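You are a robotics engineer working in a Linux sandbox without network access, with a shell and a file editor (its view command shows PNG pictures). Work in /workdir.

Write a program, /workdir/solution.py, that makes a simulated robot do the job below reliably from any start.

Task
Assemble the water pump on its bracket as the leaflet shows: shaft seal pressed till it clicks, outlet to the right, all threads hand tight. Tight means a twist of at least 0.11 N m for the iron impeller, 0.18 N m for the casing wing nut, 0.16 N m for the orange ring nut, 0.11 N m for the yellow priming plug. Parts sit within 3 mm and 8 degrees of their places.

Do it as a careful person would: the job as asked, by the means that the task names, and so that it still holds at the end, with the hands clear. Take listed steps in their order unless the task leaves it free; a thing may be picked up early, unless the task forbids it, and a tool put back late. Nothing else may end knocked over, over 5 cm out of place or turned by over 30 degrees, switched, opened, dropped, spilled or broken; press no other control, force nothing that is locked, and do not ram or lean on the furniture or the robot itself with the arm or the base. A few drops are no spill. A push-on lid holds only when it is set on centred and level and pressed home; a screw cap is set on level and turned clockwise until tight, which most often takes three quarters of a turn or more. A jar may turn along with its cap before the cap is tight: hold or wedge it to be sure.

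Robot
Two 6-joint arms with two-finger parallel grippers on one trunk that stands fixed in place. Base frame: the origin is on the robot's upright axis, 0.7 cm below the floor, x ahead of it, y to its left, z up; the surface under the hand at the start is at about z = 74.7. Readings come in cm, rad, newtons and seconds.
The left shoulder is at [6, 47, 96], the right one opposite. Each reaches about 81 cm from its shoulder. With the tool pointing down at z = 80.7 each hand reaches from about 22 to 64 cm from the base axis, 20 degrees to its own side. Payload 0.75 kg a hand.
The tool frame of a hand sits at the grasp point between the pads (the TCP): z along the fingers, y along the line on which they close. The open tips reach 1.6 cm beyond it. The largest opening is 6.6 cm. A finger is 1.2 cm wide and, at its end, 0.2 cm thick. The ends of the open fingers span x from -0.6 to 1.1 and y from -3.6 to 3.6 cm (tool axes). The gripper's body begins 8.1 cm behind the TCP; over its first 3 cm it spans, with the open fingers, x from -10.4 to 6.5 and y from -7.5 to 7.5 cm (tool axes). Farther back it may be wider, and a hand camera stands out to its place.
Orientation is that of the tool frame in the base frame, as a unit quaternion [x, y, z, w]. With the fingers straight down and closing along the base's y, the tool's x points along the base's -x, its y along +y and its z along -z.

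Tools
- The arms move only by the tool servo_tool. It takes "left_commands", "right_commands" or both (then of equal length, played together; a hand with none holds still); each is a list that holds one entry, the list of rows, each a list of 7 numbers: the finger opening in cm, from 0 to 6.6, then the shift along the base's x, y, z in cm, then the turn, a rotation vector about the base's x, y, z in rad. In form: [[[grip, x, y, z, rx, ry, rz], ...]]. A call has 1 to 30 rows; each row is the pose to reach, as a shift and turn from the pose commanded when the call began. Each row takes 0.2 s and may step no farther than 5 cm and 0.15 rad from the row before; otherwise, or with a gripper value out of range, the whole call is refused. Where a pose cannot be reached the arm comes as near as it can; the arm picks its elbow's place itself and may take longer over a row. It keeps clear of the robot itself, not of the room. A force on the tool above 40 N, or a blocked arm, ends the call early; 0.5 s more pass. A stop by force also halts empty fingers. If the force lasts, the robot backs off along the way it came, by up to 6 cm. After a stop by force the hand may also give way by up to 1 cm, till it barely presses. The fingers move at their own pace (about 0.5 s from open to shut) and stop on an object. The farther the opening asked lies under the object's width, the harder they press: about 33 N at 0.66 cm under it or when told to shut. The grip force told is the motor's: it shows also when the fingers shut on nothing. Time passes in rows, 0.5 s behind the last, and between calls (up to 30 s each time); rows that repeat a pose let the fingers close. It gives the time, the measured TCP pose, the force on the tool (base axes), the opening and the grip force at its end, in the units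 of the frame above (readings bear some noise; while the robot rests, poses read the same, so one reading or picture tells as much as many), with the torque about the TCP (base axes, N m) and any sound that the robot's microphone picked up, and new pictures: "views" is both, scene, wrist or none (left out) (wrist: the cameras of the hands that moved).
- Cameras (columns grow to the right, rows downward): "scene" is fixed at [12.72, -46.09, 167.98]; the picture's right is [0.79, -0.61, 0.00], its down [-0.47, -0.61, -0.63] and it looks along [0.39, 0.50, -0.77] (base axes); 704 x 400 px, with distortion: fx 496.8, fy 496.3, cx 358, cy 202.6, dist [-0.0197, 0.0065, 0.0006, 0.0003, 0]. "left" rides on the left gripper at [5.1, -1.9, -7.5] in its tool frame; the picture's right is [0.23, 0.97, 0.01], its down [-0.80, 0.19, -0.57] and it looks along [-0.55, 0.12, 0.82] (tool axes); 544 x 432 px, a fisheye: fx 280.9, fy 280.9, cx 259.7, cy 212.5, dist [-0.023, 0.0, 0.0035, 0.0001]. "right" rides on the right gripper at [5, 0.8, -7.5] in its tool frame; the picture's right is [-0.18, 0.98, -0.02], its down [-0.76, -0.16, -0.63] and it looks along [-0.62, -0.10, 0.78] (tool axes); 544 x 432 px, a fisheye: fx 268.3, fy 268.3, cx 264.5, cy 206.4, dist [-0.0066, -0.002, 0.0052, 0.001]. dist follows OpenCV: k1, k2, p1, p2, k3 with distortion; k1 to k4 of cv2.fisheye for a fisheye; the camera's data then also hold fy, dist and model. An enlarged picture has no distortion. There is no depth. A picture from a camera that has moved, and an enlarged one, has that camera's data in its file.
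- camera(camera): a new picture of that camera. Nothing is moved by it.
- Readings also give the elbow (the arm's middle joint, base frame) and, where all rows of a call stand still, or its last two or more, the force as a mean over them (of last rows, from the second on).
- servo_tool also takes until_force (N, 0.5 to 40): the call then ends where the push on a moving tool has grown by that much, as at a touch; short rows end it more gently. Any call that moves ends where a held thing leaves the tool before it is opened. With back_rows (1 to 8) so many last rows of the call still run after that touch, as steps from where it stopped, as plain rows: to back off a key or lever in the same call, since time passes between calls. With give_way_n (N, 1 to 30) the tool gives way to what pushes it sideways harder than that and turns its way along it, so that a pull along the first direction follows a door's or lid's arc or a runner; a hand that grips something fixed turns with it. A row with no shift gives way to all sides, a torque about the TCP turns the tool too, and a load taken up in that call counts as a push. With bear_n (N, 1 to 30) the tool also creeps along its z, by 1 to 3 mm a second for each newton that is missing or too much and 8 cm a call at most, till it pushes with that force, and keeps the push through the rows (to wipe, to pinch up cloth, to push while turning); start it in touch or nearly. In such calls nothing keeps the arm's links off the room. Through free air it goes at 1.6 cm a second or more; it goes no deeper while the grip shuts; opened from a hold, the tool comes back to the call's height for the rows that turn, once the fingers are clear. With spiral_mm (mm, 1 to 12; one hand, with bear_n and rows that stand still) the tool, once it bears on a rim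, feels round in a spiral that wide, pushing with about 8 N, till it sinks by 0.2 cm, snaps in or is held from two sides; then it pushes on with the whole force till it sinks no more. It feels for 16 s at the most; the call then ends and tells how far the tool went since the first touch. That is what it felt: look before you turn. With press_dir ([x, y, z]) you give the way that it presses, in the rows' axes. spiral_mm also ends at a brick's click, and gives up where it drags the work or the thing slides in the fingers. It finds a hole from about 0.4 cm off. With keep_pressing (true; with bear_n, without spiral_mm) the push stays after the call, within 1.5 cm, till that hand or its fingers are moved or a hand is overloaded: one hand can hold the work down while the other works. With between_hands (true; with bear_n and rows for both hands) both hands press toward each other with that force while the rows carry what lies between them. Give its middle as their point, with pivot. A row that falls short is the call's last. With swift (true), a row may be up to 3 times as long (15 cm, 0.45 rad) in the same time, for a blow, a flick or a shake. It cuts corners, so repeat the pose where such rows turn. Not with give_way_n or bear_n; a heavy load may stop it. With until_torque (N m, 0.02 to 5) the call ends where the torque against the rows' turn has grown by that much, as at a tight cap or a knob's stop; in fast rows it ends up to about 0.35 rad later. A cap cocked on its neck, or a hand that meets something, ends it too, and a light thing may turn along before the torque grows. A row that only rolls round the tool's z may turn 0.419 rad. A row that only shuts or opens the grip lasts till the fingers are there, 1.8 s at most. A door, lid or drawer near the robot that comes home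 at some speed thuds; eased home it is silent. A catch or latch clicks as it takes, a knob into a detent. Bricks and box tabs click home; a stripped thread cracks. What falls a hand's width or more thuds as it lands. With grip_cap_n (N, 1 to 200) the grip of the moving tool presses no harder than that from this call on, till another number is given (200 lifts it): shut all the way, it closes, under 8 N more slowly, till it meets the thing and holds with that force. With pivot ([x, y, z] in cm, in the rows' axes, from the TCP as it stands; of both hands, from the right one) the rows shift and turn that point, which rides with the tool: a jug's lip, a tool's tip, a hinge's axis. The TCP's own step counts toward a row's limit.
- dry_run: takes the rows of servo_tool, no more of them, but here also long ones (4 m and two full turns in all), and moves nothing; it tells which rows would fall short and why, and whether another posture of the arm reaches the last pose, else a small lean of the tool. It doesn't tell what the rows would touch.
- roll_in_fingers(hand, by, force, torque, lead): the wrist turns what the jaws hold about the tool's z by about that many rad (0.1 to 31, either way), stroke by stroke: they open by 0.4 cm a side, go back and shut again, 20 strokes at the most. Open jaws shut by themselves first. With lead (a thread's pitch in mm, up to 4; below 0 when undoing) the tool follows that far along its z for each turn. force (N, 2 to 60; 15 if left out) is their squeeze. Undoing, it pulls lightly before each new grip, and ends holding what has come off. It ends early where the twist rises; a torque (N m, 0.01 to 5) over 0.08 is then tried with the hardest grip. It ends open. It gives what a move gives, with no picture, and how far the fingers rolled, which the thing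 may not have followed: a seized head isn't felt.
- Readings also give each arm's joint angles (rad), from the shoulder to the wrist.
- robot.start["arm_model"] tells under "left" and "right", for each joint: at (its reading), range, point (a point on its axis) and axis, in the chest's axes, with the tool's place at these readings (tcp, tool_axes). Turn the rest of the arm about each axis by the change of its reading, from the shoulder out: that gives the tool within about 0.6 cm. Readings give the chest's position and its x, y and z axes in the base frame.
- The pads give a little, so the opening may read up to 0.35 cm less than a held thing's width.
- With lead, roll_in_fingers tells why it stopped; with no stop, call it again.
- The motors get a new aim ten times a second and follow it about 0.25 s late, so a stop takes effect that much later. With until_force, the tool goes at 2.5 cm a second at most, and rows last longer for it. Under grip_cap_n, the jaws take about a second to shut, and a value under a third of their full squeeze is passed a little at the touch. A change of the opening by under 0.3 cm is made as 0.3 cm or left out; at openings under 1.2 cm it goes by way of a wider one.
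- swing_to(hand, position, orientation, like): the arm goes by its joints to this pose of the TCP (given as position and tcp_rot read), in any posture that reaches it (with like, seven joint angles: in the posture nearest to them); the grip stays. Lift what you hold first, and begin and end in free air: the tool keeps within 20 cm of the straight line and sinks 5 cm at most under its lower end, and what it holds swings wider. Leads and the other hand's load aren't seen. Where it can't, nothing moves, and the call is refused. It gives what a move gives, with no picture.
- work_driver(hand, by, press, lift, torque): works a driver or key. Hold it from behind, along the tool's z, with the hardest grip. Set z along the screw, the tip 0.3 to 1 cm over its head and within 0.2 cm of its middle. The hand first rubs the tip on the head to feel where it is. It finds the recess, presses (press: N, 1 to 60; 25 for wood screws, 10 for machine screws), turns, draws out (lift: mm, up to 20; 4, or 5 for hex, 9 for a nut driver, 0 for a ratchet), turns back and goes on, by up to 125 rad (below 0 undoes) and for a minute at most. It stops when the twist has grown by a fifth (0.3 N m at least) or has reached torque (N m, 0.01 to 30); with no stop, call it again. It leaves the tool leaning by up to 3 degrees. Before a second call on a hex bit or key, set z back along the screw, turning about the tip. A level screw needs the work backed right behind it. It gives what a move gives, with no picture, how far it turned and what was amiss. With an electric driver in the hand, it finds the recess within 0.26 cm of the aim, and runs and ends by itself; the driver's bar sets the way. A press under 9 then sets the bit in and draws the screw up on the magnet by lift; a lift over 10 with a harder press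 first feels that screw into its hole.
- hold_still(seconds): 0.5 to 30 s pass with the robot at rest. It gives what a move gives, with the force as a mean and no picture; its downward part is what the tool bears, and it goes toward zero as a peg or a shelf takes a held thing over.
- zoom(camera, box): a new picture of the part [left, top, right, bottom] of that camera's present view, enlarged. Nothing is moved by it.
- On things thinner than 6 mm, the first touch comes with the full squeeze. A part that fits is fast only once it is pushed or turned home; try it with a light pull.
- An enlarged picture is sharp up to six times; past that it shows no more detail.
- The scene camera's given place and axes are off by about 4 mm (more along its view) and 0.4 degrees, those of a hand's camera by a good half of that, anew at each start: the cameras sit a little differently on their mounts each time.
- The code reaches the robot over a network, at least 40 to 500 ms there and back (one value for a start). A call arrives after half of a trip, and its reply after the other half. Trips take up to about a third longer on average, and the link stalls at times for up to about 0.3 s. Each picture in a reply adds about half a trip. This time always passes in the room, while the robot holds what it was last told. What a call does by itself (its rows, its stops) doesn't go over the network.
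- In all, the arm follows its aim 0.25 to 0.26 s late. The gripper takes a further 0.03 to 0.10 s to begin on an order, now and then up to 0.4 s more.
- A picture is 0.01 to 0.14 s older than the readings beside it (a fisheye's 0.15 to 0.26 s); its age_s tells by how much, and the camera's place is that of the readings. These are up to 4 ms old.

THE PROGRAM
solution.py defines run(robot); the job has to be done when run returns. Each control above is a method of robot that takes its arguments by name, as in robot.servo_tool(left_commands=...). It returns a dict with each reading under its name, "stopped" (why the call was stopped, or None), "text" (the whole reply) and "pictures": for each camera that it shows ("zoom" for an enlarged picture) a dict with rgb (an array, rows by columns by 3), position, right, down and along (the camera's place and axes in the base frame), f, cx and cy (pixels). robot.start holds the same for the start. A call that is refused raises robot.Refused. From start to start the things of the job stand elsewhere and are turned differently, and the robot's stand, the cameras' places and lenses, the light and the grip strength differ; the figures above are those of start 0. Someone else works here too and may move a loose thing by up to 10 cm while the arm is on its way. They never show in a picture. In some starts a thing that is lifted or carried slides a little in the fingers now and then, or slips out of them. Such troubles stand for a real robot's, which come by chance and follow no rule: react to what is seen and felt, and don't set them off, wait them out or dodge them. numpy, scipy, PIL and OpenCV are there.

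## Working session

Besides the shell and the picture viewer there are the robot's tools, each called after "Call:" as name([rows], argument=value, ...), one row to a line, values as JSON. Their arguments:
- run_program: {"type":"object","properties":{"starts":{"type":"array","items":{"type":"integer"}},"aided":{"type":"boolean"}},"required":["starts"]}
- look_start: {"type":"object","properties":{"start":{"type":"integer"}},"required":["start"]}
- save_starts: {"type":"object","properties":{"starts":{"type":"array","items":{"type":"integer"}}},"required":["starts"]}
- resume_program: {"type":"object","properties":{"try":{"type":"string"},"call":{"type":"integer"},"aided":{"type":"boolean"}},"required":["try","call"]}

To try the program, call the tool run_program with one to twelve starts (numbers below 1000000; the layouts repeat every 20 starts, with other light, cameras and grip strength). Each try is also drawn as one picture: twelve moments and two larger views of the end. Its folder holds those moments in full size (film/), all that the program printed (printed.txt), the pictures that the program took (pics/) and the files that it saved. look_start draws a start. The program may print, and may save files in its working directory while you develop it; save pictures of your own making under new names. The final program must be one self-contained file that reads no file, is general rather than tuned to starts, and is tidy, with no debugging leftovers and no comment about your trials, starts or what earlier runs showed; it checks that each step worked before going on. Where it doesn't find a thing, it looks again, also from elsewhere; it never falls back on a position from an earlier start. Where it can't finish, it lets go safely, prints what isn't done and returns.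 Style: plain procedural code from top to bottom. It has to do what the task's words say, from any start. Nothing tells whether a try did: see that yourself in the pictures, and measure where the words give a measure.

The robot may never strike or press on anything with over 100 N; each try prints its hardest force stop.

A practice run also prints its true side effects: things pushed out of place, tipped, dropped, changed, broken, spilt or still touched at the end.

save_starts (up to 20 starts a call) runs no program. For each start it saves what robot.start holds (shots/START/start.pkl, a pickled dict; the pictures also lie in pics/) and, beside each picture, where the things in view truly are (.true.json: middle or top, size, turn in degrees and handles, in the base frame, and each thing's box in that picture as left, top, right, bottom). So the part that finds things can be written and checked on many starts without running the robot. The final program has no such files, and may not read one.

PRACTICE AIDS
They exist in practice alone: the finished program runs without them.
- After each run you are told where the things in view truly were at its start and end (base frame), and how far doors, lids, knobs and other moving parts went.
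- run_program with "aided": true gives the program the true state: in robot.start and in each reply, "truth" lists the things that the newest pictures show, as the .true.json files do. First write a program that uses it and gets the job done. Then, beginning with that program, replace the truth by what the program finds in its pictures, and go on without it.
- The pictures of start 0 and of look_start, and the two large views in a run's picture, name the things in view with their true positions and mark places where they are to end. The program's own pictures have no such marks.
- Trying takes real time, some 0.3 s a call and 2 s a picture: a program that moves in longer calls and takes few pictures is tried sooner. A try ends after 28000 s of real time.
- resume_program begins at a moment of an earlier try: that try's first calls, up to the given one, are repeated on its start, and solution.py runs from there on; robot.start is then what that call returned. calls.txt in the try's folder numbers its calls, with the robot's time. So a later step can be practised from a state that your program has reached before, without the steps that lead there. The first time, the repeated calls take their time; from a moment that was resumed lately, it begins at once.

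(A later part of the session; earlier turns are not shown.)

Call:
run_program(starts=[0], aided=true)

```text
start 0: the program ran to its end; ended at 11 s after 17 calls; force stops 0; side effects: none; picture: runs/003_start0/film.png
truly, at the start (base frame, cm): brass shim middle [49.9, -13.3, 76.5], turned -85.0 degrees; cream diffuser middle [32.5, 10.5, 77.1], turned -14.0 degrees; red neck ring middle [24.3, 22.1, 75.0]; large casing gasket middle [59.7, -16.6, 76.6], turned -84.0 degrees; blue pump casing middle [57.8, 22.4, 78.0], turned -81.0 degrees; check valve middle [66.8, -36.0, 75.8], turned 68.0 degrees; grey hose tail middle [55.2, 40.3, 76.9], turned -66.0 degrees; green plug washer middle [46.4, -20.4, 75.8], turned -61.0 degrees; shaft seal middle [61.8, -25.5, 76.2], turned 6.0 degrees; iron impeller middle [42.5, 22.3, 76.0], turned -14.0 degrees; casing wing nut middle [36.0, -6.1, 75.4], turned 39.0 degrees; casing wing nut middle [38.0, -1.1, 75.4], turned 82.0 degrees; casing wing nut middle [37.4, -15.2, 75.4], turned 139.0 degrees; orange ring nut middle [39.5, 36.5, 75.7], turned 112.0 degrees; yellow priming plug middle [73.9, -21.5, 75.8], turned -130.0 degrees; yellow tee spanner middle [54.2, -37.1, 79.9], turned 8.0 degrees
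truly, at the end (base frame, cm): brass shim middle [49.9, -13.3, 76.5], turned -85.0 degrees; cream diffuser middle [32.5, 10.5, 77.1], turned -14.0 degrees; red neck ring middle [24.3, 22.1, 75.0]; large casing gasket middle [59.7, -16.6, 76.6], turned -84.0 degrees; blue pump casing middle [57.8, 22.4, 78.0], turned -81.0 degrees; check valve middle [66.8, -36.0, 75.8], turned 68.0 degrees; grey hose tail middle [55.2, 40.3, 76.9], turned -66.0 degrees; green plug washer middle [46.4, -20.4, 75.8], turned -61.0 degrees; shaft seal middle [61.8, -25.5, 76.2], turned 6.0 degrees; iron impeller middle [42.5, 22.3, 76.0], turned -14.0 degrees; casing wing nut middle [36.0, -6.1, 75.4], turned 39.0 degrees; casing wing nut middle [38.0, -1.1, 75.4], turned 82.0 degrees; casing wing nut middle [37.4, -15.2, 75.4], turned 139.0 degrees; orange ring nut middle [39.5, 36.5, 75.7], turned 112.0 degrees; yellow priming plug middle [73.9, -21.5, 75.8], turned -130.0 degrees; yellow tee spanner middle [54.2, -37.1, 79.9], turned 8.0 degrees
right [ 35 -35 100] [35.0, -34.94, 99.73] [9.4, 4.3, 2.4] None [0.391, -0.12, 0.0, 1.92, 0.005, 1.349, 0.391]
left [ 50  12 100] [49.62, 11.7, 100.09] [0.3, -0.4, 3.1] None [0.862, 0.393, 0.0, 1.401, -0.688, 0.927, 1.159]
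t: 4.7
left_position: [49.62, 11.7, 100.09]
left_tcp_rot: [0.004, 0.931, -0.004, 0.364]
left_contact_force: [0.3, -0.4, 3.1]
left_mean force: [-0.22, -0.4, 3.34]
left_moment: [0.1, 0.17, 0.16]
left_finger_gap: 6.6
left_gripper_force: 0.1
left_joint angles: [0.862, 0.393, 0.0, 1.401, -0.688, 0.927, 1.159]
left_elbow: [17.1, 34.11, 121.4]
right_position: [35.0, -34.94, 99.73]
right_tcp_rot: [0.001, 1.0, 0.001, -0.003]
right_contact_force: [9.1, 3.2, 2.1]
right_mean force: [9.53, 4.26, 2.14]
right_moment: [-0.22, 0.24, 0.05]
right_finger_gap: 6.6
right_gripper_force: 0.0
right_joint angles: [0.391, -0.12, 0.0, 1.92, 0.005, 1.349, 0.391]
right_elbow: [8.11, -46.1, 126.51]
left joints allow a turn about the tool's z of: [4.189, -1.745]
chest position: [0.02, -0.02, 96.0]
chest axes: [[1.0, 0.0, 0.0], [0.0, 1.0, 0.0], [0.0, 0.0, 1.0]]
left [50  3 90] [49.91, 4.89, 92.26] [-5.6, 6.8, 1.0] None [0.801, 1.077, 0.0, 0.258, -0.113, 1.686, 0.775]
1.53 times; it has an f, cx and cy of its own
4.65 times; it has an f, cx and cy of its own
left [42  3 84] [41.86, 5.11, 86.03] [2.0, -2.8, 1.6] None [1.133, 0.642, 0.0, 1.613, -1.281, 0.874, 2.002]
1.32 times; it has an f, cx and cy of its own
4.69 times; it has an f, cx and cy of its own
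```

```bash
cd /workdir; ls runs/003_start0/pics/*.png; cat > dev/mont.py <<'E'
import sys,glob
from PIL import Image, ImageDraw
def mont(files,out,cols=3,scale=1.0,rot=0,label=True):
    ims=[Image.open(f).convert('RGB') if isinstance(f,str) else Image.fromarray(f) for f in files]
    if rot: ims=[i.rotate(rot,expand=True) for i in ims]
    if scale!=1: ims=[i.resize((int(i.width*scale),int(i.height*scale)),Image.LANCZOS) for i in ims]
    w=max(i.width for i in ims);h=max(i.height for i in ims)
    rows=(len(ims)+cols-1)//cols
    W=Image.new('RGB',(w*cols,h*rows))
    d=ImageDraw.Draw(W)
    for k,i in enumerate(ims):
        W.paste(i,((k%cols)*w,(k//cols)*h))
        if label and isinstance(files[k],str):
            d.rectangle([(k%cols)*w,(k//cols)*h,(k%cols)*w+6*len(files[k].split('/')[-1]),(k//cols)*h+11],fill=(0,0,0))
            d.text(((k%cols)*w+2,(k//cols)*h),files[k].split('/')[-1][:-4],fill=(255,255,0))
    W.save(out)
if __name__=='__main__':
    mont(sys.argv[4:],'/workdir/dev/m.png',int(sys.argv[1]),float(sys.argv[2]),int(sys.argv[3]))
E
python3 dev/mont.py 3 0.9 180 $(ls runs/003_start0/pics/0{03,04,05,06,07,08,09,10,11}_zoom.png | sort -r)
```

```text
runs/003_start0/pics/000_left.png
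runs/003_start0/pics/000_right.png
runs/003_start0/pics/000_scene.png
runs/003_start0/pics/002_left.png
runs/003_start0/pics/002_scene.png
runs/003_start0/pics/003_zoom.png
runs/003_start0/pics/004_zoom.png
runs/003_start0/pics/005_zoom.png
runs/003_start0/pics/006_zoom.png
runs/003_start0/pics/007_zoom.png
runs/003_start0/pics/008_zoom.png
runs/003_start0/pics/009_zoom.png
runs/003_start0/pics/010_zoom.png
runs/003_start0/pics/011_zoom.png
runs/003_start0/pics/012_left.png
runs/003_start0/pics/012_scene.png
runs/003_start0/pics/013_zoom.png
runs/003_start0/pics/014_zoom.png
runs/003_start0/pics/015_left.png
runs/003_start0/pics/015_scene.png
runs/003_start0/pics/016_zoom.png
runs/003_start0/pics/017_zoom.png
```

View /workdir/dev/m.png

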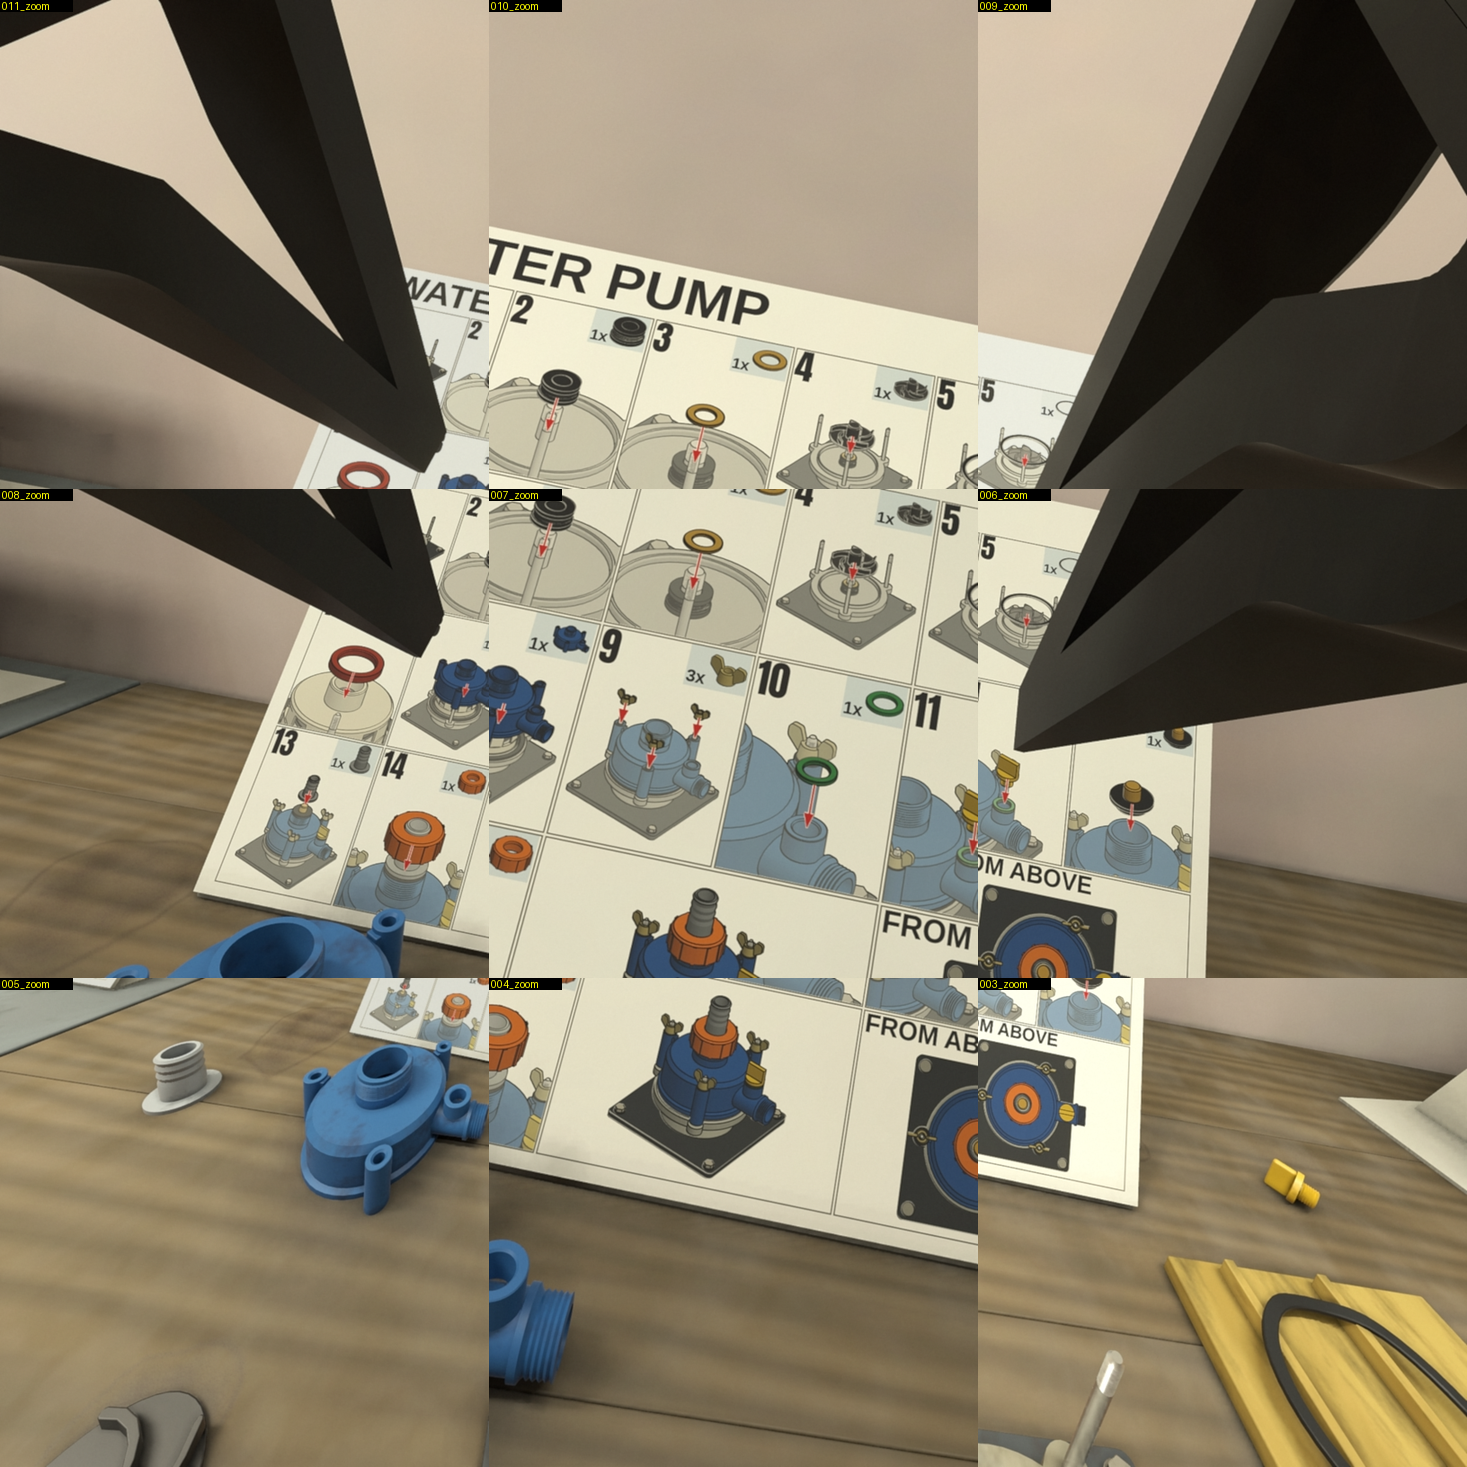

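```bash
cd /workdir; python3 dev/mont.py 3 1 180 runs/003_start0/pics/0{12_left,13_zoom,14_zoom,15_left,16_zoom,17_zoom}.png
python3 - <<'E'
import json,pickle,numpy as np
T={}
for k in range(20):
    d={}
    for c in('scene','left','right'):
        for t in json.load(open(f'shots/{k}/pics/000_{c}.true.json'))['things']:
            d[(t['name'],tuple(t['centre']))]=t
    for (n,_),t in d.items(): T.setdefault(n,[]).append((k,t))
for n,l in T.items():
    print(n)
    print('  '+'; '.join(f"{k}:{t['centre'][0]:.0f},{t['centre'][1]:.0f},{t['centre'][2]} y{t.get('yaw',0):.0f} t{t.get('tilt')}" for k,t in l))
    print('  sizes',set(tuple(t.get('size',())) for k,t in l))
E
```

```text
brass shim
  0:50,-13,76.5 y-85 t0; 1:50,-8,74.9 y-104 t0; 2:49,-25,75.4 y-90 t0; 3:50,-35,76.4 y-83 t0; 4:45,-22,74.6 y-91 t0; 5:52,-24,74.2 y-88 t0; 6:44,-26,74.1 y-117 t0; 7:42,-14,74.4 y-95 t0; 8:44,-17,75.4 y-111 t0; 9:44,-21,75.5 y-92 t0; 10:47,-22,74.6 y-110 t0; 11:48,-9,76.4 y-95 t0; 12:44,-20,75.0 y-87 t0; 13:48,-26,74.3 y-87 t0; 14:42,-23,75.8 y-108 t0; 15:52,-14,76.4 y-104 t0; 16:53,-26,76.8 y-93 t0; 17:46,-18,75.6 y-93 t0; 18:41,-23,74.6 y-121 t0; 19:40,-27,74.3 y-111 t0
  sizes {(2.3, 2.3, 0.2), (2.1, 2.1, 0.2), (2.2, 2.2, 0.2)}
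cream diffuser
  0:32,10,77.1 y-14 t0; 1:63,4,76.3 y68 t0; 2:37,-6,76.0 y-147 t0; 3:33,-11,77.0 y100 t0; 4:38,9,76.1 y92 t0; 5:34,28,75.6 y178 t0; 6:28,-22,75.6 y-128 t0; 7:44,20,75.7 y90 t0; 8:50,16,76.9 y54 t0; 9:62,-9,76.9 y-178 t0; 10:37,6,76.0 y136 t0; 11:30,5,77.1 y118 t0; 12:30,17,76.4 y-74 t0; 13:43,19,75.7 y-59 t0; 14:37,-5,77.3 y11 t0; 15:42,19,77.0 y-127 t0; 16:38,-4,77.4 y-18 t0; 17:33,5,77.0 y131 t0; 18:64,6,76.1 y162 t0; 19:60,-16,75.8 y176 t0
  sizes {(8.2, 8.2, 5.0), (8.1, 8.1, 4.9), (8.4, 8.4, 5.1), (8.0, 8.0, 4.9), (8.5, 8.5, 5.1), (8.5, 8.5, 5.2), (8.3, 8.3, 5.0), (8.0, 8.0, 4.8)}
red neck ring
  0:24,22,75.0 y0 tNone; 1:37,44,74.1 y0 tNone; 2:46,15,73.8 y0 tNone; 3:49,22,74.9 y0 tNone; 4:30,33,73.8 y0 tNone; 5:64,-13,73.5 y0 tNone; 6:53,39,73.3 y0 tNone; 7:52,34,73.6 y0 tNone; 8:67,31,74.6 y0 tNone; 9:50,-15,74.7 y0 tNone; 10:35,41,73.8 y0 tNone; 11:48,52,74.9 y0 tNone; 12:35,34,74.2 y0 tNone; 13:50,1,73.5 y0 tNone; 14:47,39,75.0 y0 tNone; 15:54,48,74.9 y0 tNone; 16:53,31,75.2 y0 tNone; 17:43,43,74.9 y0 tNone; 18:61,-13,73.9 y0 tNone; 19:42,28,73.6 y0 tNone
  sizes {()}
large casing gasket
  0:60,-17,76.6 y-84 t1; 1:58,-12,75.7 y-92 t0; 2:59,-29,75.5 y-96 t0; 3:59,-39,76.5 y-98 t0; 4:59,-25,75.5 y-88 t1; 5:60,-27,75.1 y-84 t0; 6:58,-27,75.0 y-95 t1; 7:54,-21,75.2 y-99 t0; 8:60,-20,76.3 y-97 t1; 9:56,-25,76.3 y-102 t1; 10:59,-26,75.4 y-95 t0; 11:56,-12,76.5 y-90 t0; 12:59,-20,75.8 y-87 t0; 13:62,-30,75.1 y-90 t0; 14:56,-28,76.7 y-104 t2; 15:62,-16,76.5 y-99 t0; 16:61,-30,76.9 y-88 t0; 17:59,-23,76.5 y-96 t0; 18:55,-29,75.5 y-105 t1; 19:54,-31,75.2 y-94 t0
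  sizes {(10.2, 10.2, 0.3), (10.4, 10.4, 0.3), (10.6, 10.6, 0.3), (10.5, 10.5, 0.3), (10.7, 10.7, 0.3), (10.3, 10.3, 0.3), (10.1, 10.1, 0.3), (10.0, 10.0, 0.3)}
blue pump casing
  0:58,22,78.0 y-81 t0; 1:40,30,77.2 y-32 t0; 2:62,6,76.9 y-91 t0; 3:61,-8,77.9 y-173 t0; 4:61,12,77.0 y-91 t0; 5:46,5,76.5 y-42 t0; 6:62,9,76.4 y-90 t0; 7:57,14,76.6 y-87 t0; 8:65,14,77.7 y-95 t0; 9:65,16,77.7 y-99 t0; 10:57,9,76.8 y-118 t0; 11:57,24,78.0 y-121 t0; 12:56,14,77.2 y-20 t0; 13:67,3,76.6 y-109 t0; 14:60,9,78.2 y82 t0; 15:62,22,77.9 y-6 t0; 16:59,5,78.3 y-166 t0; 17:62,21,77.9 y21 t0; 18:52,5,77.0 y-110 t0; 19:59,5,76.7 y-112 t0
  sizes {(15.2, 11.2, 6.5), (15.1, 11.1, 6.5), (16.0, 11.8, 6.9), (15.2, 11.2, 6.6), (15.1, 11.2, 6.5), (15.5, 11.5, 6.7), (15.7, 11.6, 6.8), (15.2, 11.3, 6.6), (16.1, 11.9, 7.0), (15.0, 11.1, 6.5), (15.6, 11.6, 6.7), (15.7, 11.7, 6.8), (15.3, 11.3, 6.6), (15.6, 11.5, 6.7), (16.0, 11.9, 6.9)}
check valve
  0:67,-36,75.8 y68 t0; 1:71,-23,74.9 y115 t0; 2:34,-24,74.6 y8 t0; 3:67,-53,75.7 y-120 t0; 4:64,-12,74.6 y92 t0; 5:37,-11,74.3 y-145 t0; 6:40,-13,74.2 y159 t0; 7:26,-9,74.4 y-6 t0; 8:43,-22,76.4 y57 t0; 9:33,1,75.5 y122 t0; 10:60,-44,74.6 y-44 t0; 11:70,40,75.7 y137 t0; 12:63,-31,75.1 y34 t6; 13:41,-46,74.3 y-66 t0; 14:29,-36,75.9 y92 t0; 15:48,-3,76.0 y28 t14; 16:58,-17,76.6 y-180 t0; 17:61,-41,75.7 y-3 t0; 18:62,-49,74.7 y129 t0; 19:34,-47,74.4 y91 t0
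  sizes {(4.0, 4.0, 2.2), (4.0, 4.0, 2.3), (3.9, 3.8, 2.2), (3.8, 3.8, 2.2), (4.1, 4.0, 2.3), (4.1, 4.1, 2.3), (3.8, 3.8, 2.1), (3.9, 3.9, 2.2)}
grey hose tail
  0:55,40,76.9 y-66 t0; 1:62,46,76.0 y-78 t0; 2:50,5,75.7 y58 t0; 3:43,4,76.8 y143 t0; 4:30,16,75.8 y-16 t0; 5:44,20,75.3 y86 t0; 6:60,23,75.3 y-160 t0; 7:36,33,75.5 y-32 t0; 8:56,40,76.6 y9 t0; 9:70,32,76.6 y-30 t0; 10:56,42,75.7 y59 t0; 11:32,30,76.8 y177 t0; 12:37,8,76.1 y170 t0; 13:49,26,75.4 y-143 t0; 14:54,32,77.0 y33 t0; 15:75,34,76.8 y178 t0; 16:32,7,77.2 y-11 t0; 17:73,31,76.7 y-5 t0; 18:67,26,75.8 y-172 t0; 19:49,28,75.5 y-20 t0
  sizes {(3.9, 3.9, 4.3), (3.9, 3.9, 4.4), (4.1, 4.1, 4.6), (4.0, 4.0, 4.5), (4.0, 4.0, 4.4), (3.8, 3.8, 4.3)}
green plug washer
  0:46,-20,75.8 y-61 t0; 1:44,-13,74.9 y-91 t0; 2:44,-28,74.6 y-59 t0; 3:44,-39,75.7 y-85 t0; 4:45,-30,74.6 y-103 t0; 5:48,-34,74.2 y-98 t0; 6:48,-29,74.5 y-88 t21; 7:44,-26,74.4 y-90 t0; 8:49,-19,76.2 y-104 t0; 9:47,-28,75.5 y-114 t0; 10:46,-26,74.6 y-107 t0; 11:42,-10,75.7 y-96 t0; 12:48,-19,75.0 y-84 t0; 13:48,-30,74.3 y-104 t0; 14:41,-28,75.9 y-93 t0; 15:46,-17,75.7 y-95 t0; 16:51,-35,76.0 y-101 t0; 17:44,-22,75.6 y-95 t0; 18:45,-33,74.7 y-104 t0; 19:40,-34,74.4 y-90 t0
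  sizes {(2.3, 2.3, 0.2), (2.1, 2.1, 0.2), (2.2, 2.2, 0.2)}
shaft seal
  0:62,-26,76.2 y6 t0; 1:37,-25,74.4 y33 t0; 2:72,-39,74.1 y171 t0; 3:48,-52,75.2 y-72 t0; 4:63,-41,74.1 y-105 t0; 5:69,-42,73.8 y-81 t0; 6:64,-49,73.6 y136 t0; 7:56,-37,73.9 y159 t0; 8:73,-26,74.9 y-62 t0; 9:68,-34,75.0 y-151 t0; 10:75,-38,74.1 y-33 t0; 11:58,-22,76.1 y106 t0; 12:75,-26,74.5 y-27 t0; 13:70,-45,73.8 y125 t0; 14:54,-37,76.3 y-6 t0; 15:56,-29,75.2 y-84 t0; 16:47,-30,76.5 y95 t0; 17:72,-40,75.2 y-166 t0; 18:39,-38,74.7 y64 t27; 19:75,-41,73.9 y50 t0
  sizes {(2.6, 2.6, 1.2), (2.5, 2.5, 1.2), (2.4, 2.4, 1.1), (2.5, 2.5, 1.1)}
iron impeller
  0:42,22,76.0 y-14 t0; 1:33,16,75.1 y90 t0; 2:67,19,74.8 y-81 t0; 3:40,24,75.9 y146 t0; 4:71,35,74.8 y4 t0; 5:61,28,74.5 y-176 t0; 6:67,30,74.4 y26 t0; 7:60,27,74.6 y-135 t0; 8:39,28,75.6 y34 t0; 9:50,28,75.7 y131 t0; 10:31,21,74.8 y78 t0; 11:54,3,76.9 y-71 t6; 12:72,33,75.2 y20 t0; 13:41,6,74.5 y19 t0; 14:42,21,76.1 y67 t0; 15:49,32,75.9 y-58 t0; 16:42,32,76.2 y-96 t0; 17:58,37,75.9 y167 t0; 18:39,6,74.9 y-34 t0; 19:64,19,74.6 y129 t0
  sizes {(6.8, 6.8, 2.6), (6.9, 6.9, 2.7), (6.7, 6.7, 2.6), (6.6, 6.6, 2.6), (6.5, 6.5, 2.5), (7.0, 7.0, 2.7), (6.6, 6.6, 2.5)}
casing wing nut
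  0:36,-6,75.4 y39 t0; 0:38,-1,75.4 y82 t0; 0:37,-15,75.4 y139 t0; 1:32,3,74.6 y-93 t0; 1:54,1,75.1 y-48 t0; 1:54,-27,74.6 y-163 t0; 2:37,6,74.3 y-21 t0; 2:30,-41,74.3 y-7 t0; 2:44,-16,74.4 y75 t11; 3:41,-44,76.3 y-129 t0; 3:37,-28,75.3 y-55 t0; 3:47,-46,76.3 y-112 t0; 4:39,-5,74.3 y-138 t0; 4:29,-39,74.3 y-23 t0; 5:30,-13,73.9 y-50 t0; 5:69,-30,73.9 y66 t0; 5:46,-26,74.9 y15 t0; 6:48,9,73.8 y54 t0; 6:53,-13,74.4 y13 t0; 6:37,-37,73.8 y95 t0; 7:36,-7,74.1 y-103 t0; 7:31,-27,74.1 y109 t0; 7:32,0,74.1 y139 t0; 8:61,-6,75.1 y179 t0; 8:41,-0,75.1 y9 t0; 8:29,-4,75.1 y46 t0; 9:48,3,75.7 y166 t0; 9:40,-17,76.1 y-137 t0; 9:39,-35,75.2 y13 t0; 10:65,-13,74.3 y-68 t0; 10:41,-14,74.3 y-125 t0; 10:36,-15,74.3 y65 t0; 11:40,24,75.4 y-51 t0; 11:44,-17,76.3 y-1 t0; 11:30,-20,75.4 y124 t0; 12:47,-25,75.6 y-158 t0; 12:34,-4,74.7 y72 t0; 12:57,-10,74.7 y107 t0; 13:47,-37,74.9 y25 t0; 13:32,-21,74.0 y-28 t0; 13:40,-28,74.0 y-133 t0; 14:66,-11,75.5 y-177 t0; 14:51,5,75.5 y44 t0; 14:37,-25,76.5 y120 t0; 15:30,-11,75.4 y-80 t0; 15:35,-11,75.4 y25 t0; 15:31,-18,75.4 y-171 t0; 16:78,-32,75.7 y179 t0; 16:50,-46,75.7 y-154 t0; 16:27,-37,75.7 y-65 t0; 17:65,-8,75.3 y-16 t0; 17:37,-4,75.3 y128 t0; 17:41,-7,75.3 y70 t0; 18:36,-26,75.3 y21 t0; 18:35,-4,74.4 y64 t0; 18:34,-12,74.4 y25 t0; 19:45,-20,73.8 y163 t98; 19:24,-20,74.1 y-161 t0; 19:41,-12,74.3 y-167 t36
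  sizes {(2.9, 1.3, 1.5), (2.9, 1.4, 1.5), (3.0, 1.4, 1.6), (2.8, 1.3, 1.5), (2.9, 1.4, 1.6)}
orange ring nut
  0:40,36,75.7 y112 t0; 1:65,28,74.9 y127 t0; 2:46,37,74.6 y33 t0; 3:57,10,75.6 y-103 t0; 4:46,29,74.6 y178 t0; 5:37,-4,74.2 y85 t0; 6:29,-0,74.1 y-87 t0; 7:28,8,74.4 y-166 t0; 8:33,16,75.4 y145 t0; 9:31,17,75.5 y32 t0; 10:50,34,74.6 y-35 t0; 11:30,40,75.7 y-125 t0; 12:34,28,75.0 y3 t0; 13:76,31,74.3 y-170 t0; 14:31,4,75.8 y-156 t0; 15:38,3,75.6 y-61 t0; 16:66,23,76.0 y-130 t0; 17:48,22,75.6 y177 t0; 18:43,25,74.6 y66 t0; 19:38,7,74.3 y-155 t0
  sizes {(5.1, 5.1, 2.1), (5.3, 5.3, 2.2), (5.0, 5.0, 2.0), (5.4, 5.4, 2.2), (5.2, 5.2, 2.1), (5.0, 5.0, 2.1)}
yellow priming plug
  0:74,-22,75.8 y-130 t90; 1:34,-17,74.9 y-62 t90; 2:64,-18,74.6 y150 t90; 3:42,-55,75.7 y-121 t90; 4:44,-9,75.2 y-19 t90; 5:59,-17,74.3 y77 t90; 6:34,-31,74.2 y132 t90; 7:42,-5,75.0 y-175 t90; 8:41,-10,75.4 y-27 t90; 9:40,-26,76.4 y-45 t90; 10:56,-14,74.6 y3 t90; 11:55,10,76.3 y-179 t90; 12:43,2,75.6 y-106 t90; 13:43,-19,74.3 y-158 t90; 14:46,-12,76.5 y161 t90; 15:48,-13,76.6 y90 t90; 16:49,-21,76.1 y78 t63; 17:63,1,75.7 y-115 t90; 18:40,-8,74.7 y128 t90; 19:55,-46,74.4 y171 t90
  sizes {(2.3, 2.3, 3.0), (2.1, 2.1, 2.8), (2.2, 2.2, 2.9), (2.2, 2.2, 2.8)}
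yellow tee spanner
  0:54,-37,79.9 y8 t0; 1:46,-31,79.2 y-6 t0; 2:47,-48,78.7 y-6 t0; 3:50,-59,80.2 y-2 t0; 4:51,-45,79.0 y0 t0; 6:47,-46,78.2 y-4 t0; 7:42,-40,78.5 y-9 t0; 8:48,-40,79.7 y-6 t0; 10:51,-45,78.9 y-1 t0; 11:49,-32,79.8 y1 t0; 12:51,-40,79.1 y3 t0; 14:42,-45,80.5 y-12 t0; 15:50,-35,80.3 y-6 t0; 16:54,-50,80.6 y1 t0; 18:41,-47,78.7 y-13 t0
  sizes {(5.6, 1.9, 9.1), (5.7, 1.9, 9.3), (5.4, 1.8, 8.8), (5.1, 1.7, 8.4), (5.6, 1.9, 9.2), (5.3, 1.8, 8.6), (5.4, 1.8, 8.9), (5.2, 1.7, 8.5), (5.3, 1.8, 8.7), (5.1, 1.7, 8.3)}
dowel sleeve
  5:44,-68,74.0 y-60 t0
  sizes {(1.0, 1.0, 1.7)}
```

View /workdir/dev/m.png

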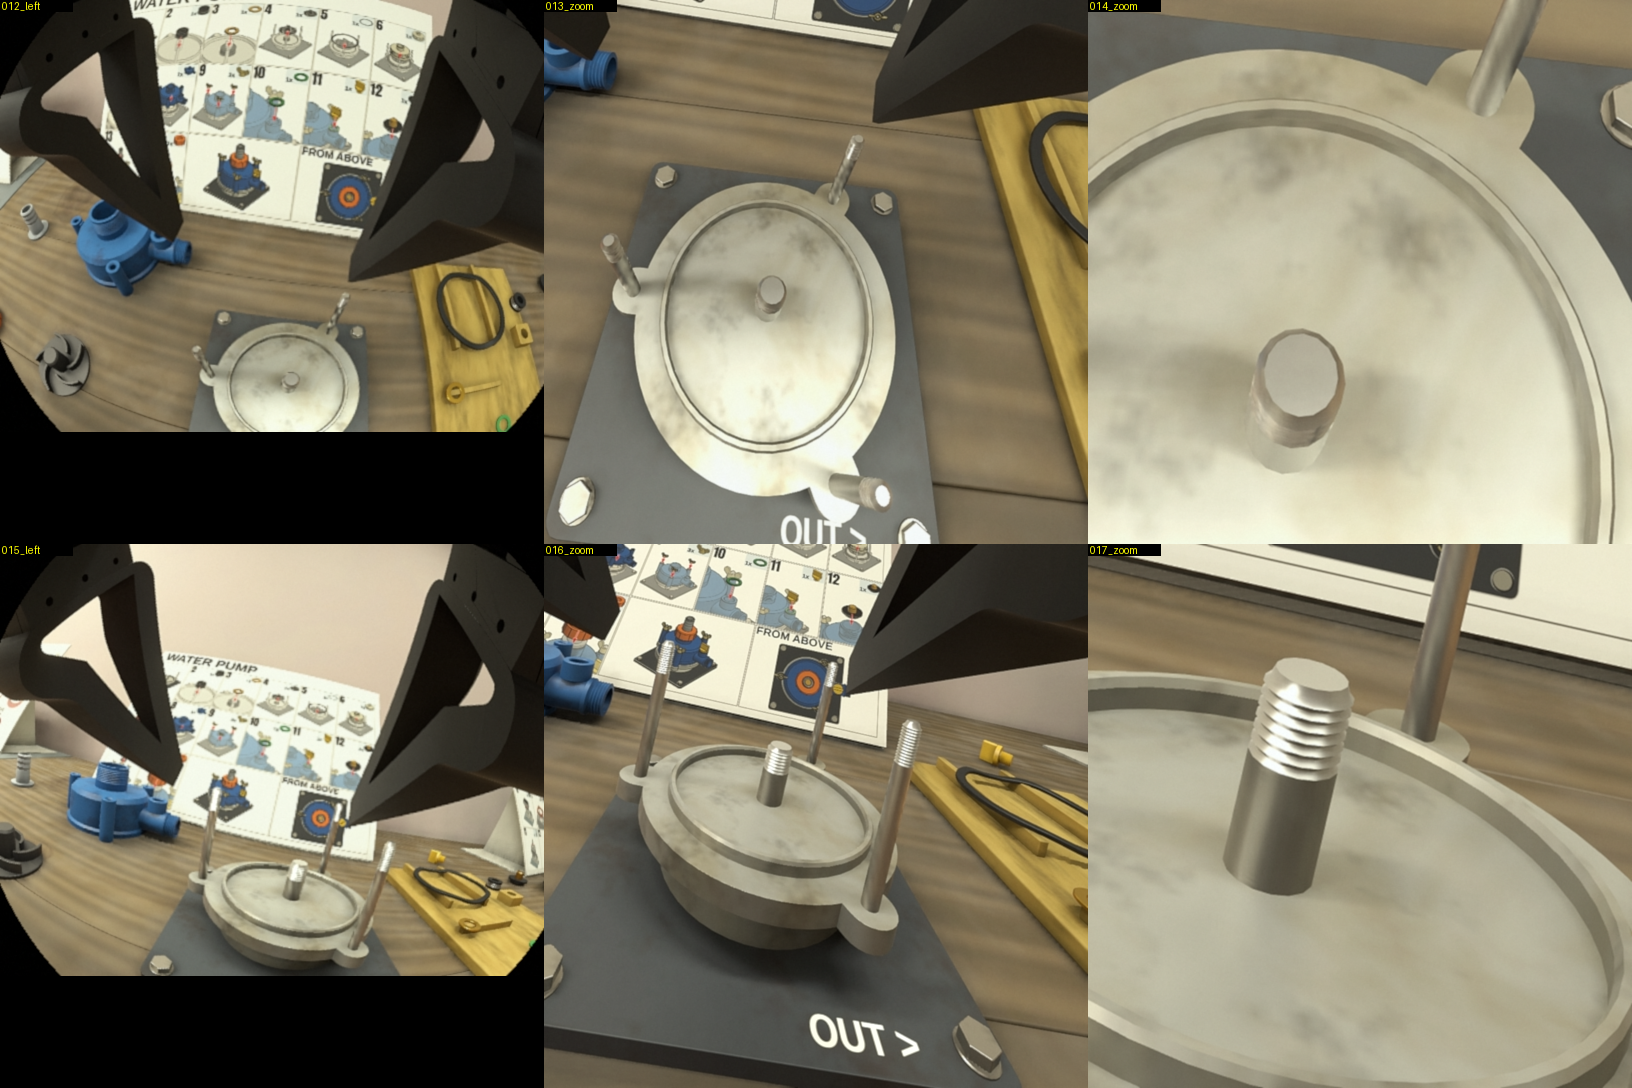

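```bash
cd /workdir; cat > dev/cam.py <<'E'
import numpy as np, cv2, json, pickle
from PIL import Image
def load(path):
    c=json.load(open(path[:-4]+'.json'))
    for k in('position','right','down','along'): c[k]=np.array(c[k])
    c['rgb']=np.array(Image.open(path).convert('RGB'))
    return c
def project(c,P):
    d=np.asarray(P,float)-c['position']; x,y,z=d@c['right'],d@c['down'],d@c['along']
    m=c.get('model')
    if m=='fisheye':
        r=np.hypot(x,y)+1e-9; th=np.arctan2(r,z); k=c['dist']
        t=th*(1+k[0]*th**2+k[1]*th**4+k[2]*th**6+k[3]*th**8)
        a,b=t*x/r,t*y/r
    else:
        z=np.maximum(z,1e-3); a,b=x/z,y/z
        if m:
            k=c['dist']; r2=a*a+b*b; g=1+k[0]*r2+k[1]*r2**2+k[4]*r2**3
            a,b=a*g+2*k[2]*a*b+k[3]*(r2+2*a*a),b*g+k[2]*(r2+2*b*b)+2*k[3]*a*b
    return np.stack([c['cx']+c['f']*a,c['cy']+c.get('fy',c['f'])*b],-1)
def topdown(c,z,x0=15,x1=90,y0=-70,y1=65,s=4):
    X,Y=np.meshgrid(np.arange(x1,x0,-1/s),np.arange(y1,y0,-1/s),indexing='ij')
    uv=project(c,np.stack([X,Y,np.full_like(X,z)],-1)).astype(np.float32)
    return cv2.remap(c['rgb'],uv[...,0],uv[...,1],cv2.INTER_LINEAR)
E
python3 - <<'E'
import sys; sys.path.insert(0,'dev')
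from cam import *; from mont import mont
ims=[]
for k in range(20):
    c=load(f'shots/{k}/pics/000_scene.png')
    T=json.load(open(f'shots/{k}/pics/000_scene.true.json'))['things']
    z=min(t['foot_top_z'][0] for t in T if 'foot_top_z' in t)
    s=3.2
    im=topdown(c,z+1,s=s).copy()
    for y in(47,-47): cv2.circle(im,(int((65-y)*s),int((90-6)*s)),int(59.8*s),(0,255,0),1)
    cv2.putText(im,str(k),(5,15),0,.5,(255,255,0))
    ims.append(im); print(k,z,c['position'],c['f'],c['rgb'].shape)
mont(ims,'dev/m.png',4)
E
```

```text
0 74.7 [ 12.72 -46.09 167.98] 496.8 (400, 704, 3)
1 73.8 [ 23.09 -19.71 183.15] 404.9 (400, 704, 3)
2 73.4 [ 10.97 -72.01 142.13] 377.0 (400, 704, 3)
3 74.6 [ 27.2  -16.45 189.67] 521.6 (400, 704, 3)
4 73.5 [ 19.17   2.4  188.08] 364.2 (400, 704, 3)
5 73.2 [ 24.39 -75.17 177.83] 523.2 (400, 704, 3)
6 73.0 [ 34.    81.96 141.97] 426.2 (400, 704, 3)
7 73.3 [ 28.64  24.95 182.43] 460.2 (400, 704, 3)
8 74.3 [ 34.15  27.46 187.67] 396.9 (400, 704, 3)
9 74.4 [ 25.13 -22.86 178.97] 405.6 (400, 704, 3)
10 73.5 [ 21.96   4.35 191.86] 472.8 (400, 704, 3)
11 74.6 [ 20.27  42.61 179.63] 429.6 (400, 704, 3)
12 73.8 [ -2.67  -6.55 210.94] 511.3 (400, 704, 3)
13 73.2 [ 32.36  -0.97 188.83] 427.4 (400, 704, 3)
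14 74.7 [ 18.92  12.49 181.32] 417.8 (400, 704, 3)
15 74.3 [ 31.36 -13.91 180.18] 398.5 (400, 704, 3)
16 74.2 [ 5.9700e+00 -1.7000e-01  2.1774e+02] 516.4 (400, 704, 3)
17 74.6 [  5.45 -71.17 140.87] 548.2 (400, 704, 3)
18 73.5 [ 15.25   2.8  187.81] 499.8 (400, 704, 3)
19 72.7 [ 18.52 -28.37 178.36] 387.9 (400, 704, 3)
```

View /workdir/dev/m.png

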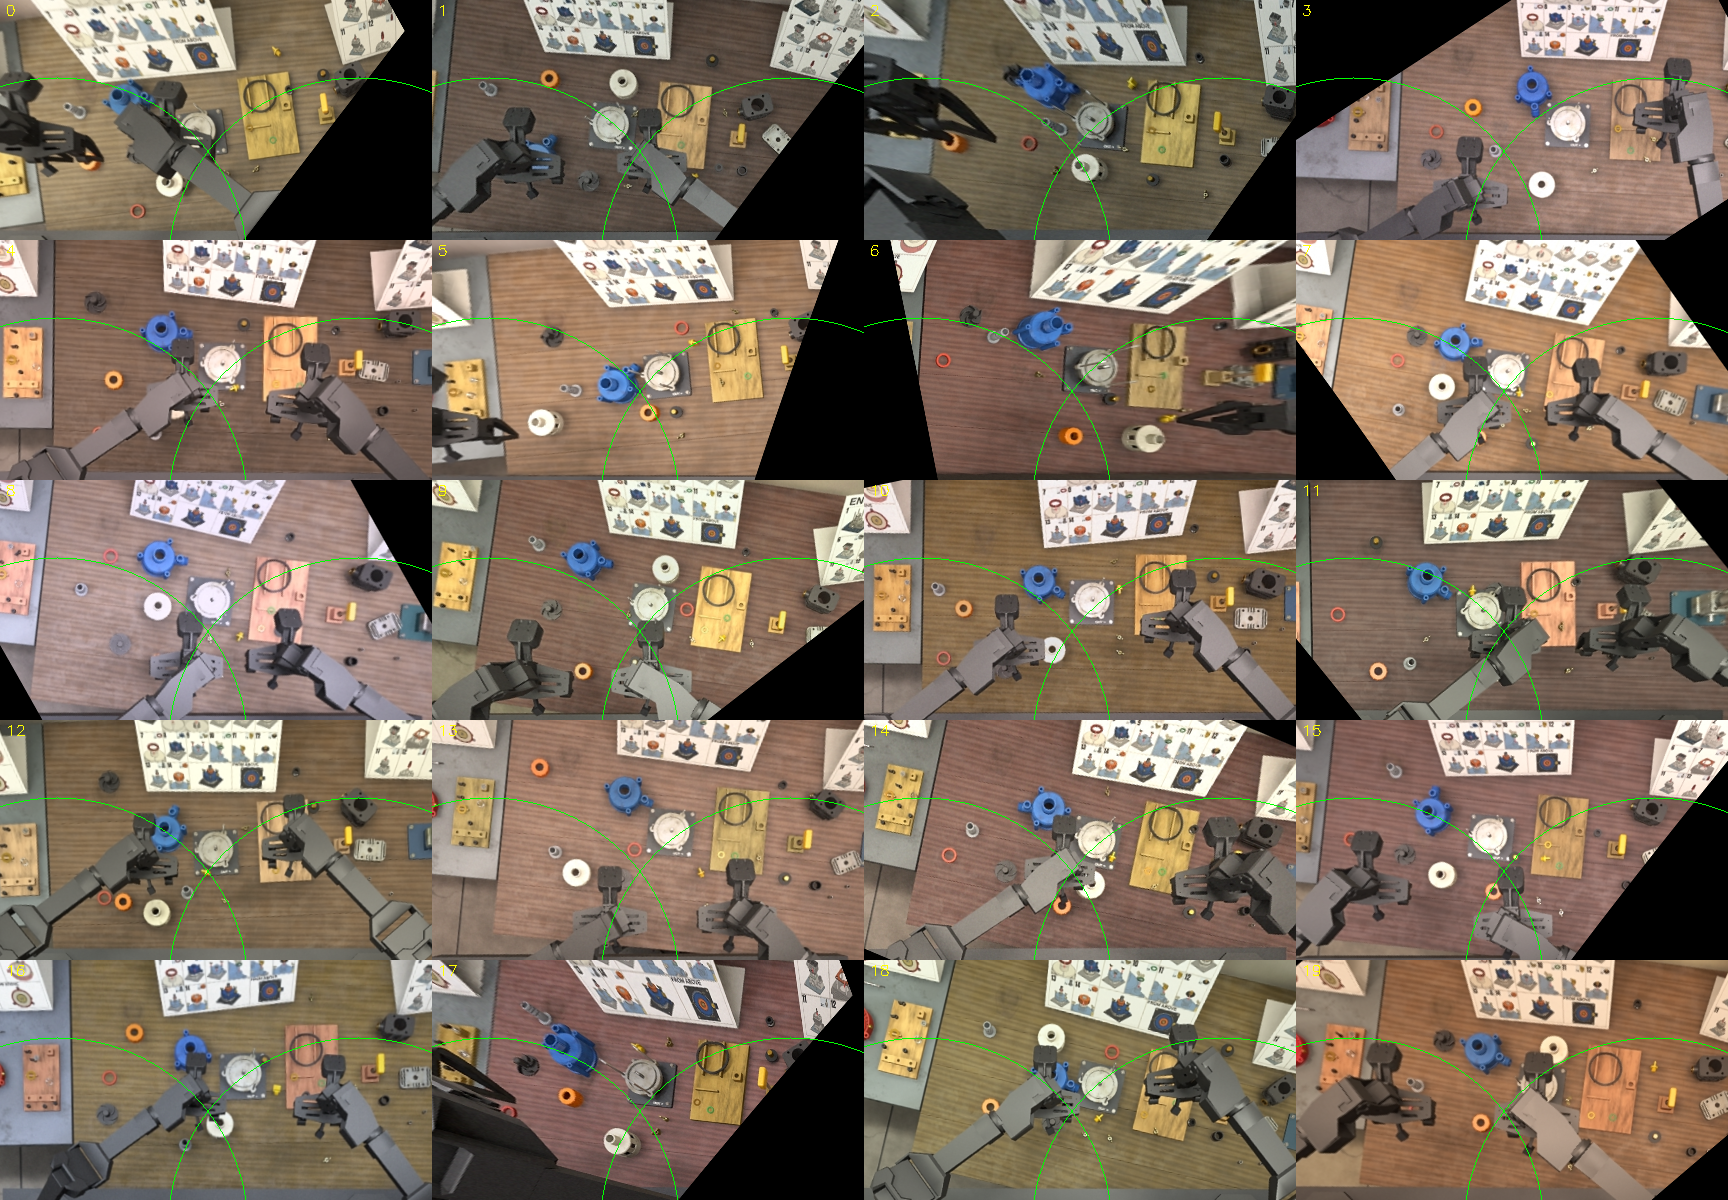

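Call:
save_starts(starts=[20,21,22,31,39,40,1000,1019])

```text
shots/20: start.pkl, pics/000_scene.true.json, pics/000_right.true.json, pics/000_left.true.json
shots/21: start.pkl, pics/000_scene.true.json, pics/000_right.true.json, pics/000_left.true.json
shots/22: start.pkl, pics/000_scene.true.json, pics/000_right.true.json, pics/000_left.true.json
shots/31: start.pkl, pics/000_scene.true.json, pics/000_right.true.json, pics/000_left.true.json
shots/39: start.pkl, pics/000_scene.true.json, pics/000_right.true.json, pics/000_left.true.json
shots/40: start.pkl, pics/000_scene.true.json, pics/000_right.true.json, pics/000_left.true.json
shots/1000: start.pkl, pics/000_scene.true.json, pics/000_right.true.json, pics/000_left.true.json
shots/1019: start.pkl, pics/000_scene.true.json, pics/000_right.true.json, pics/000_left.true.json
```

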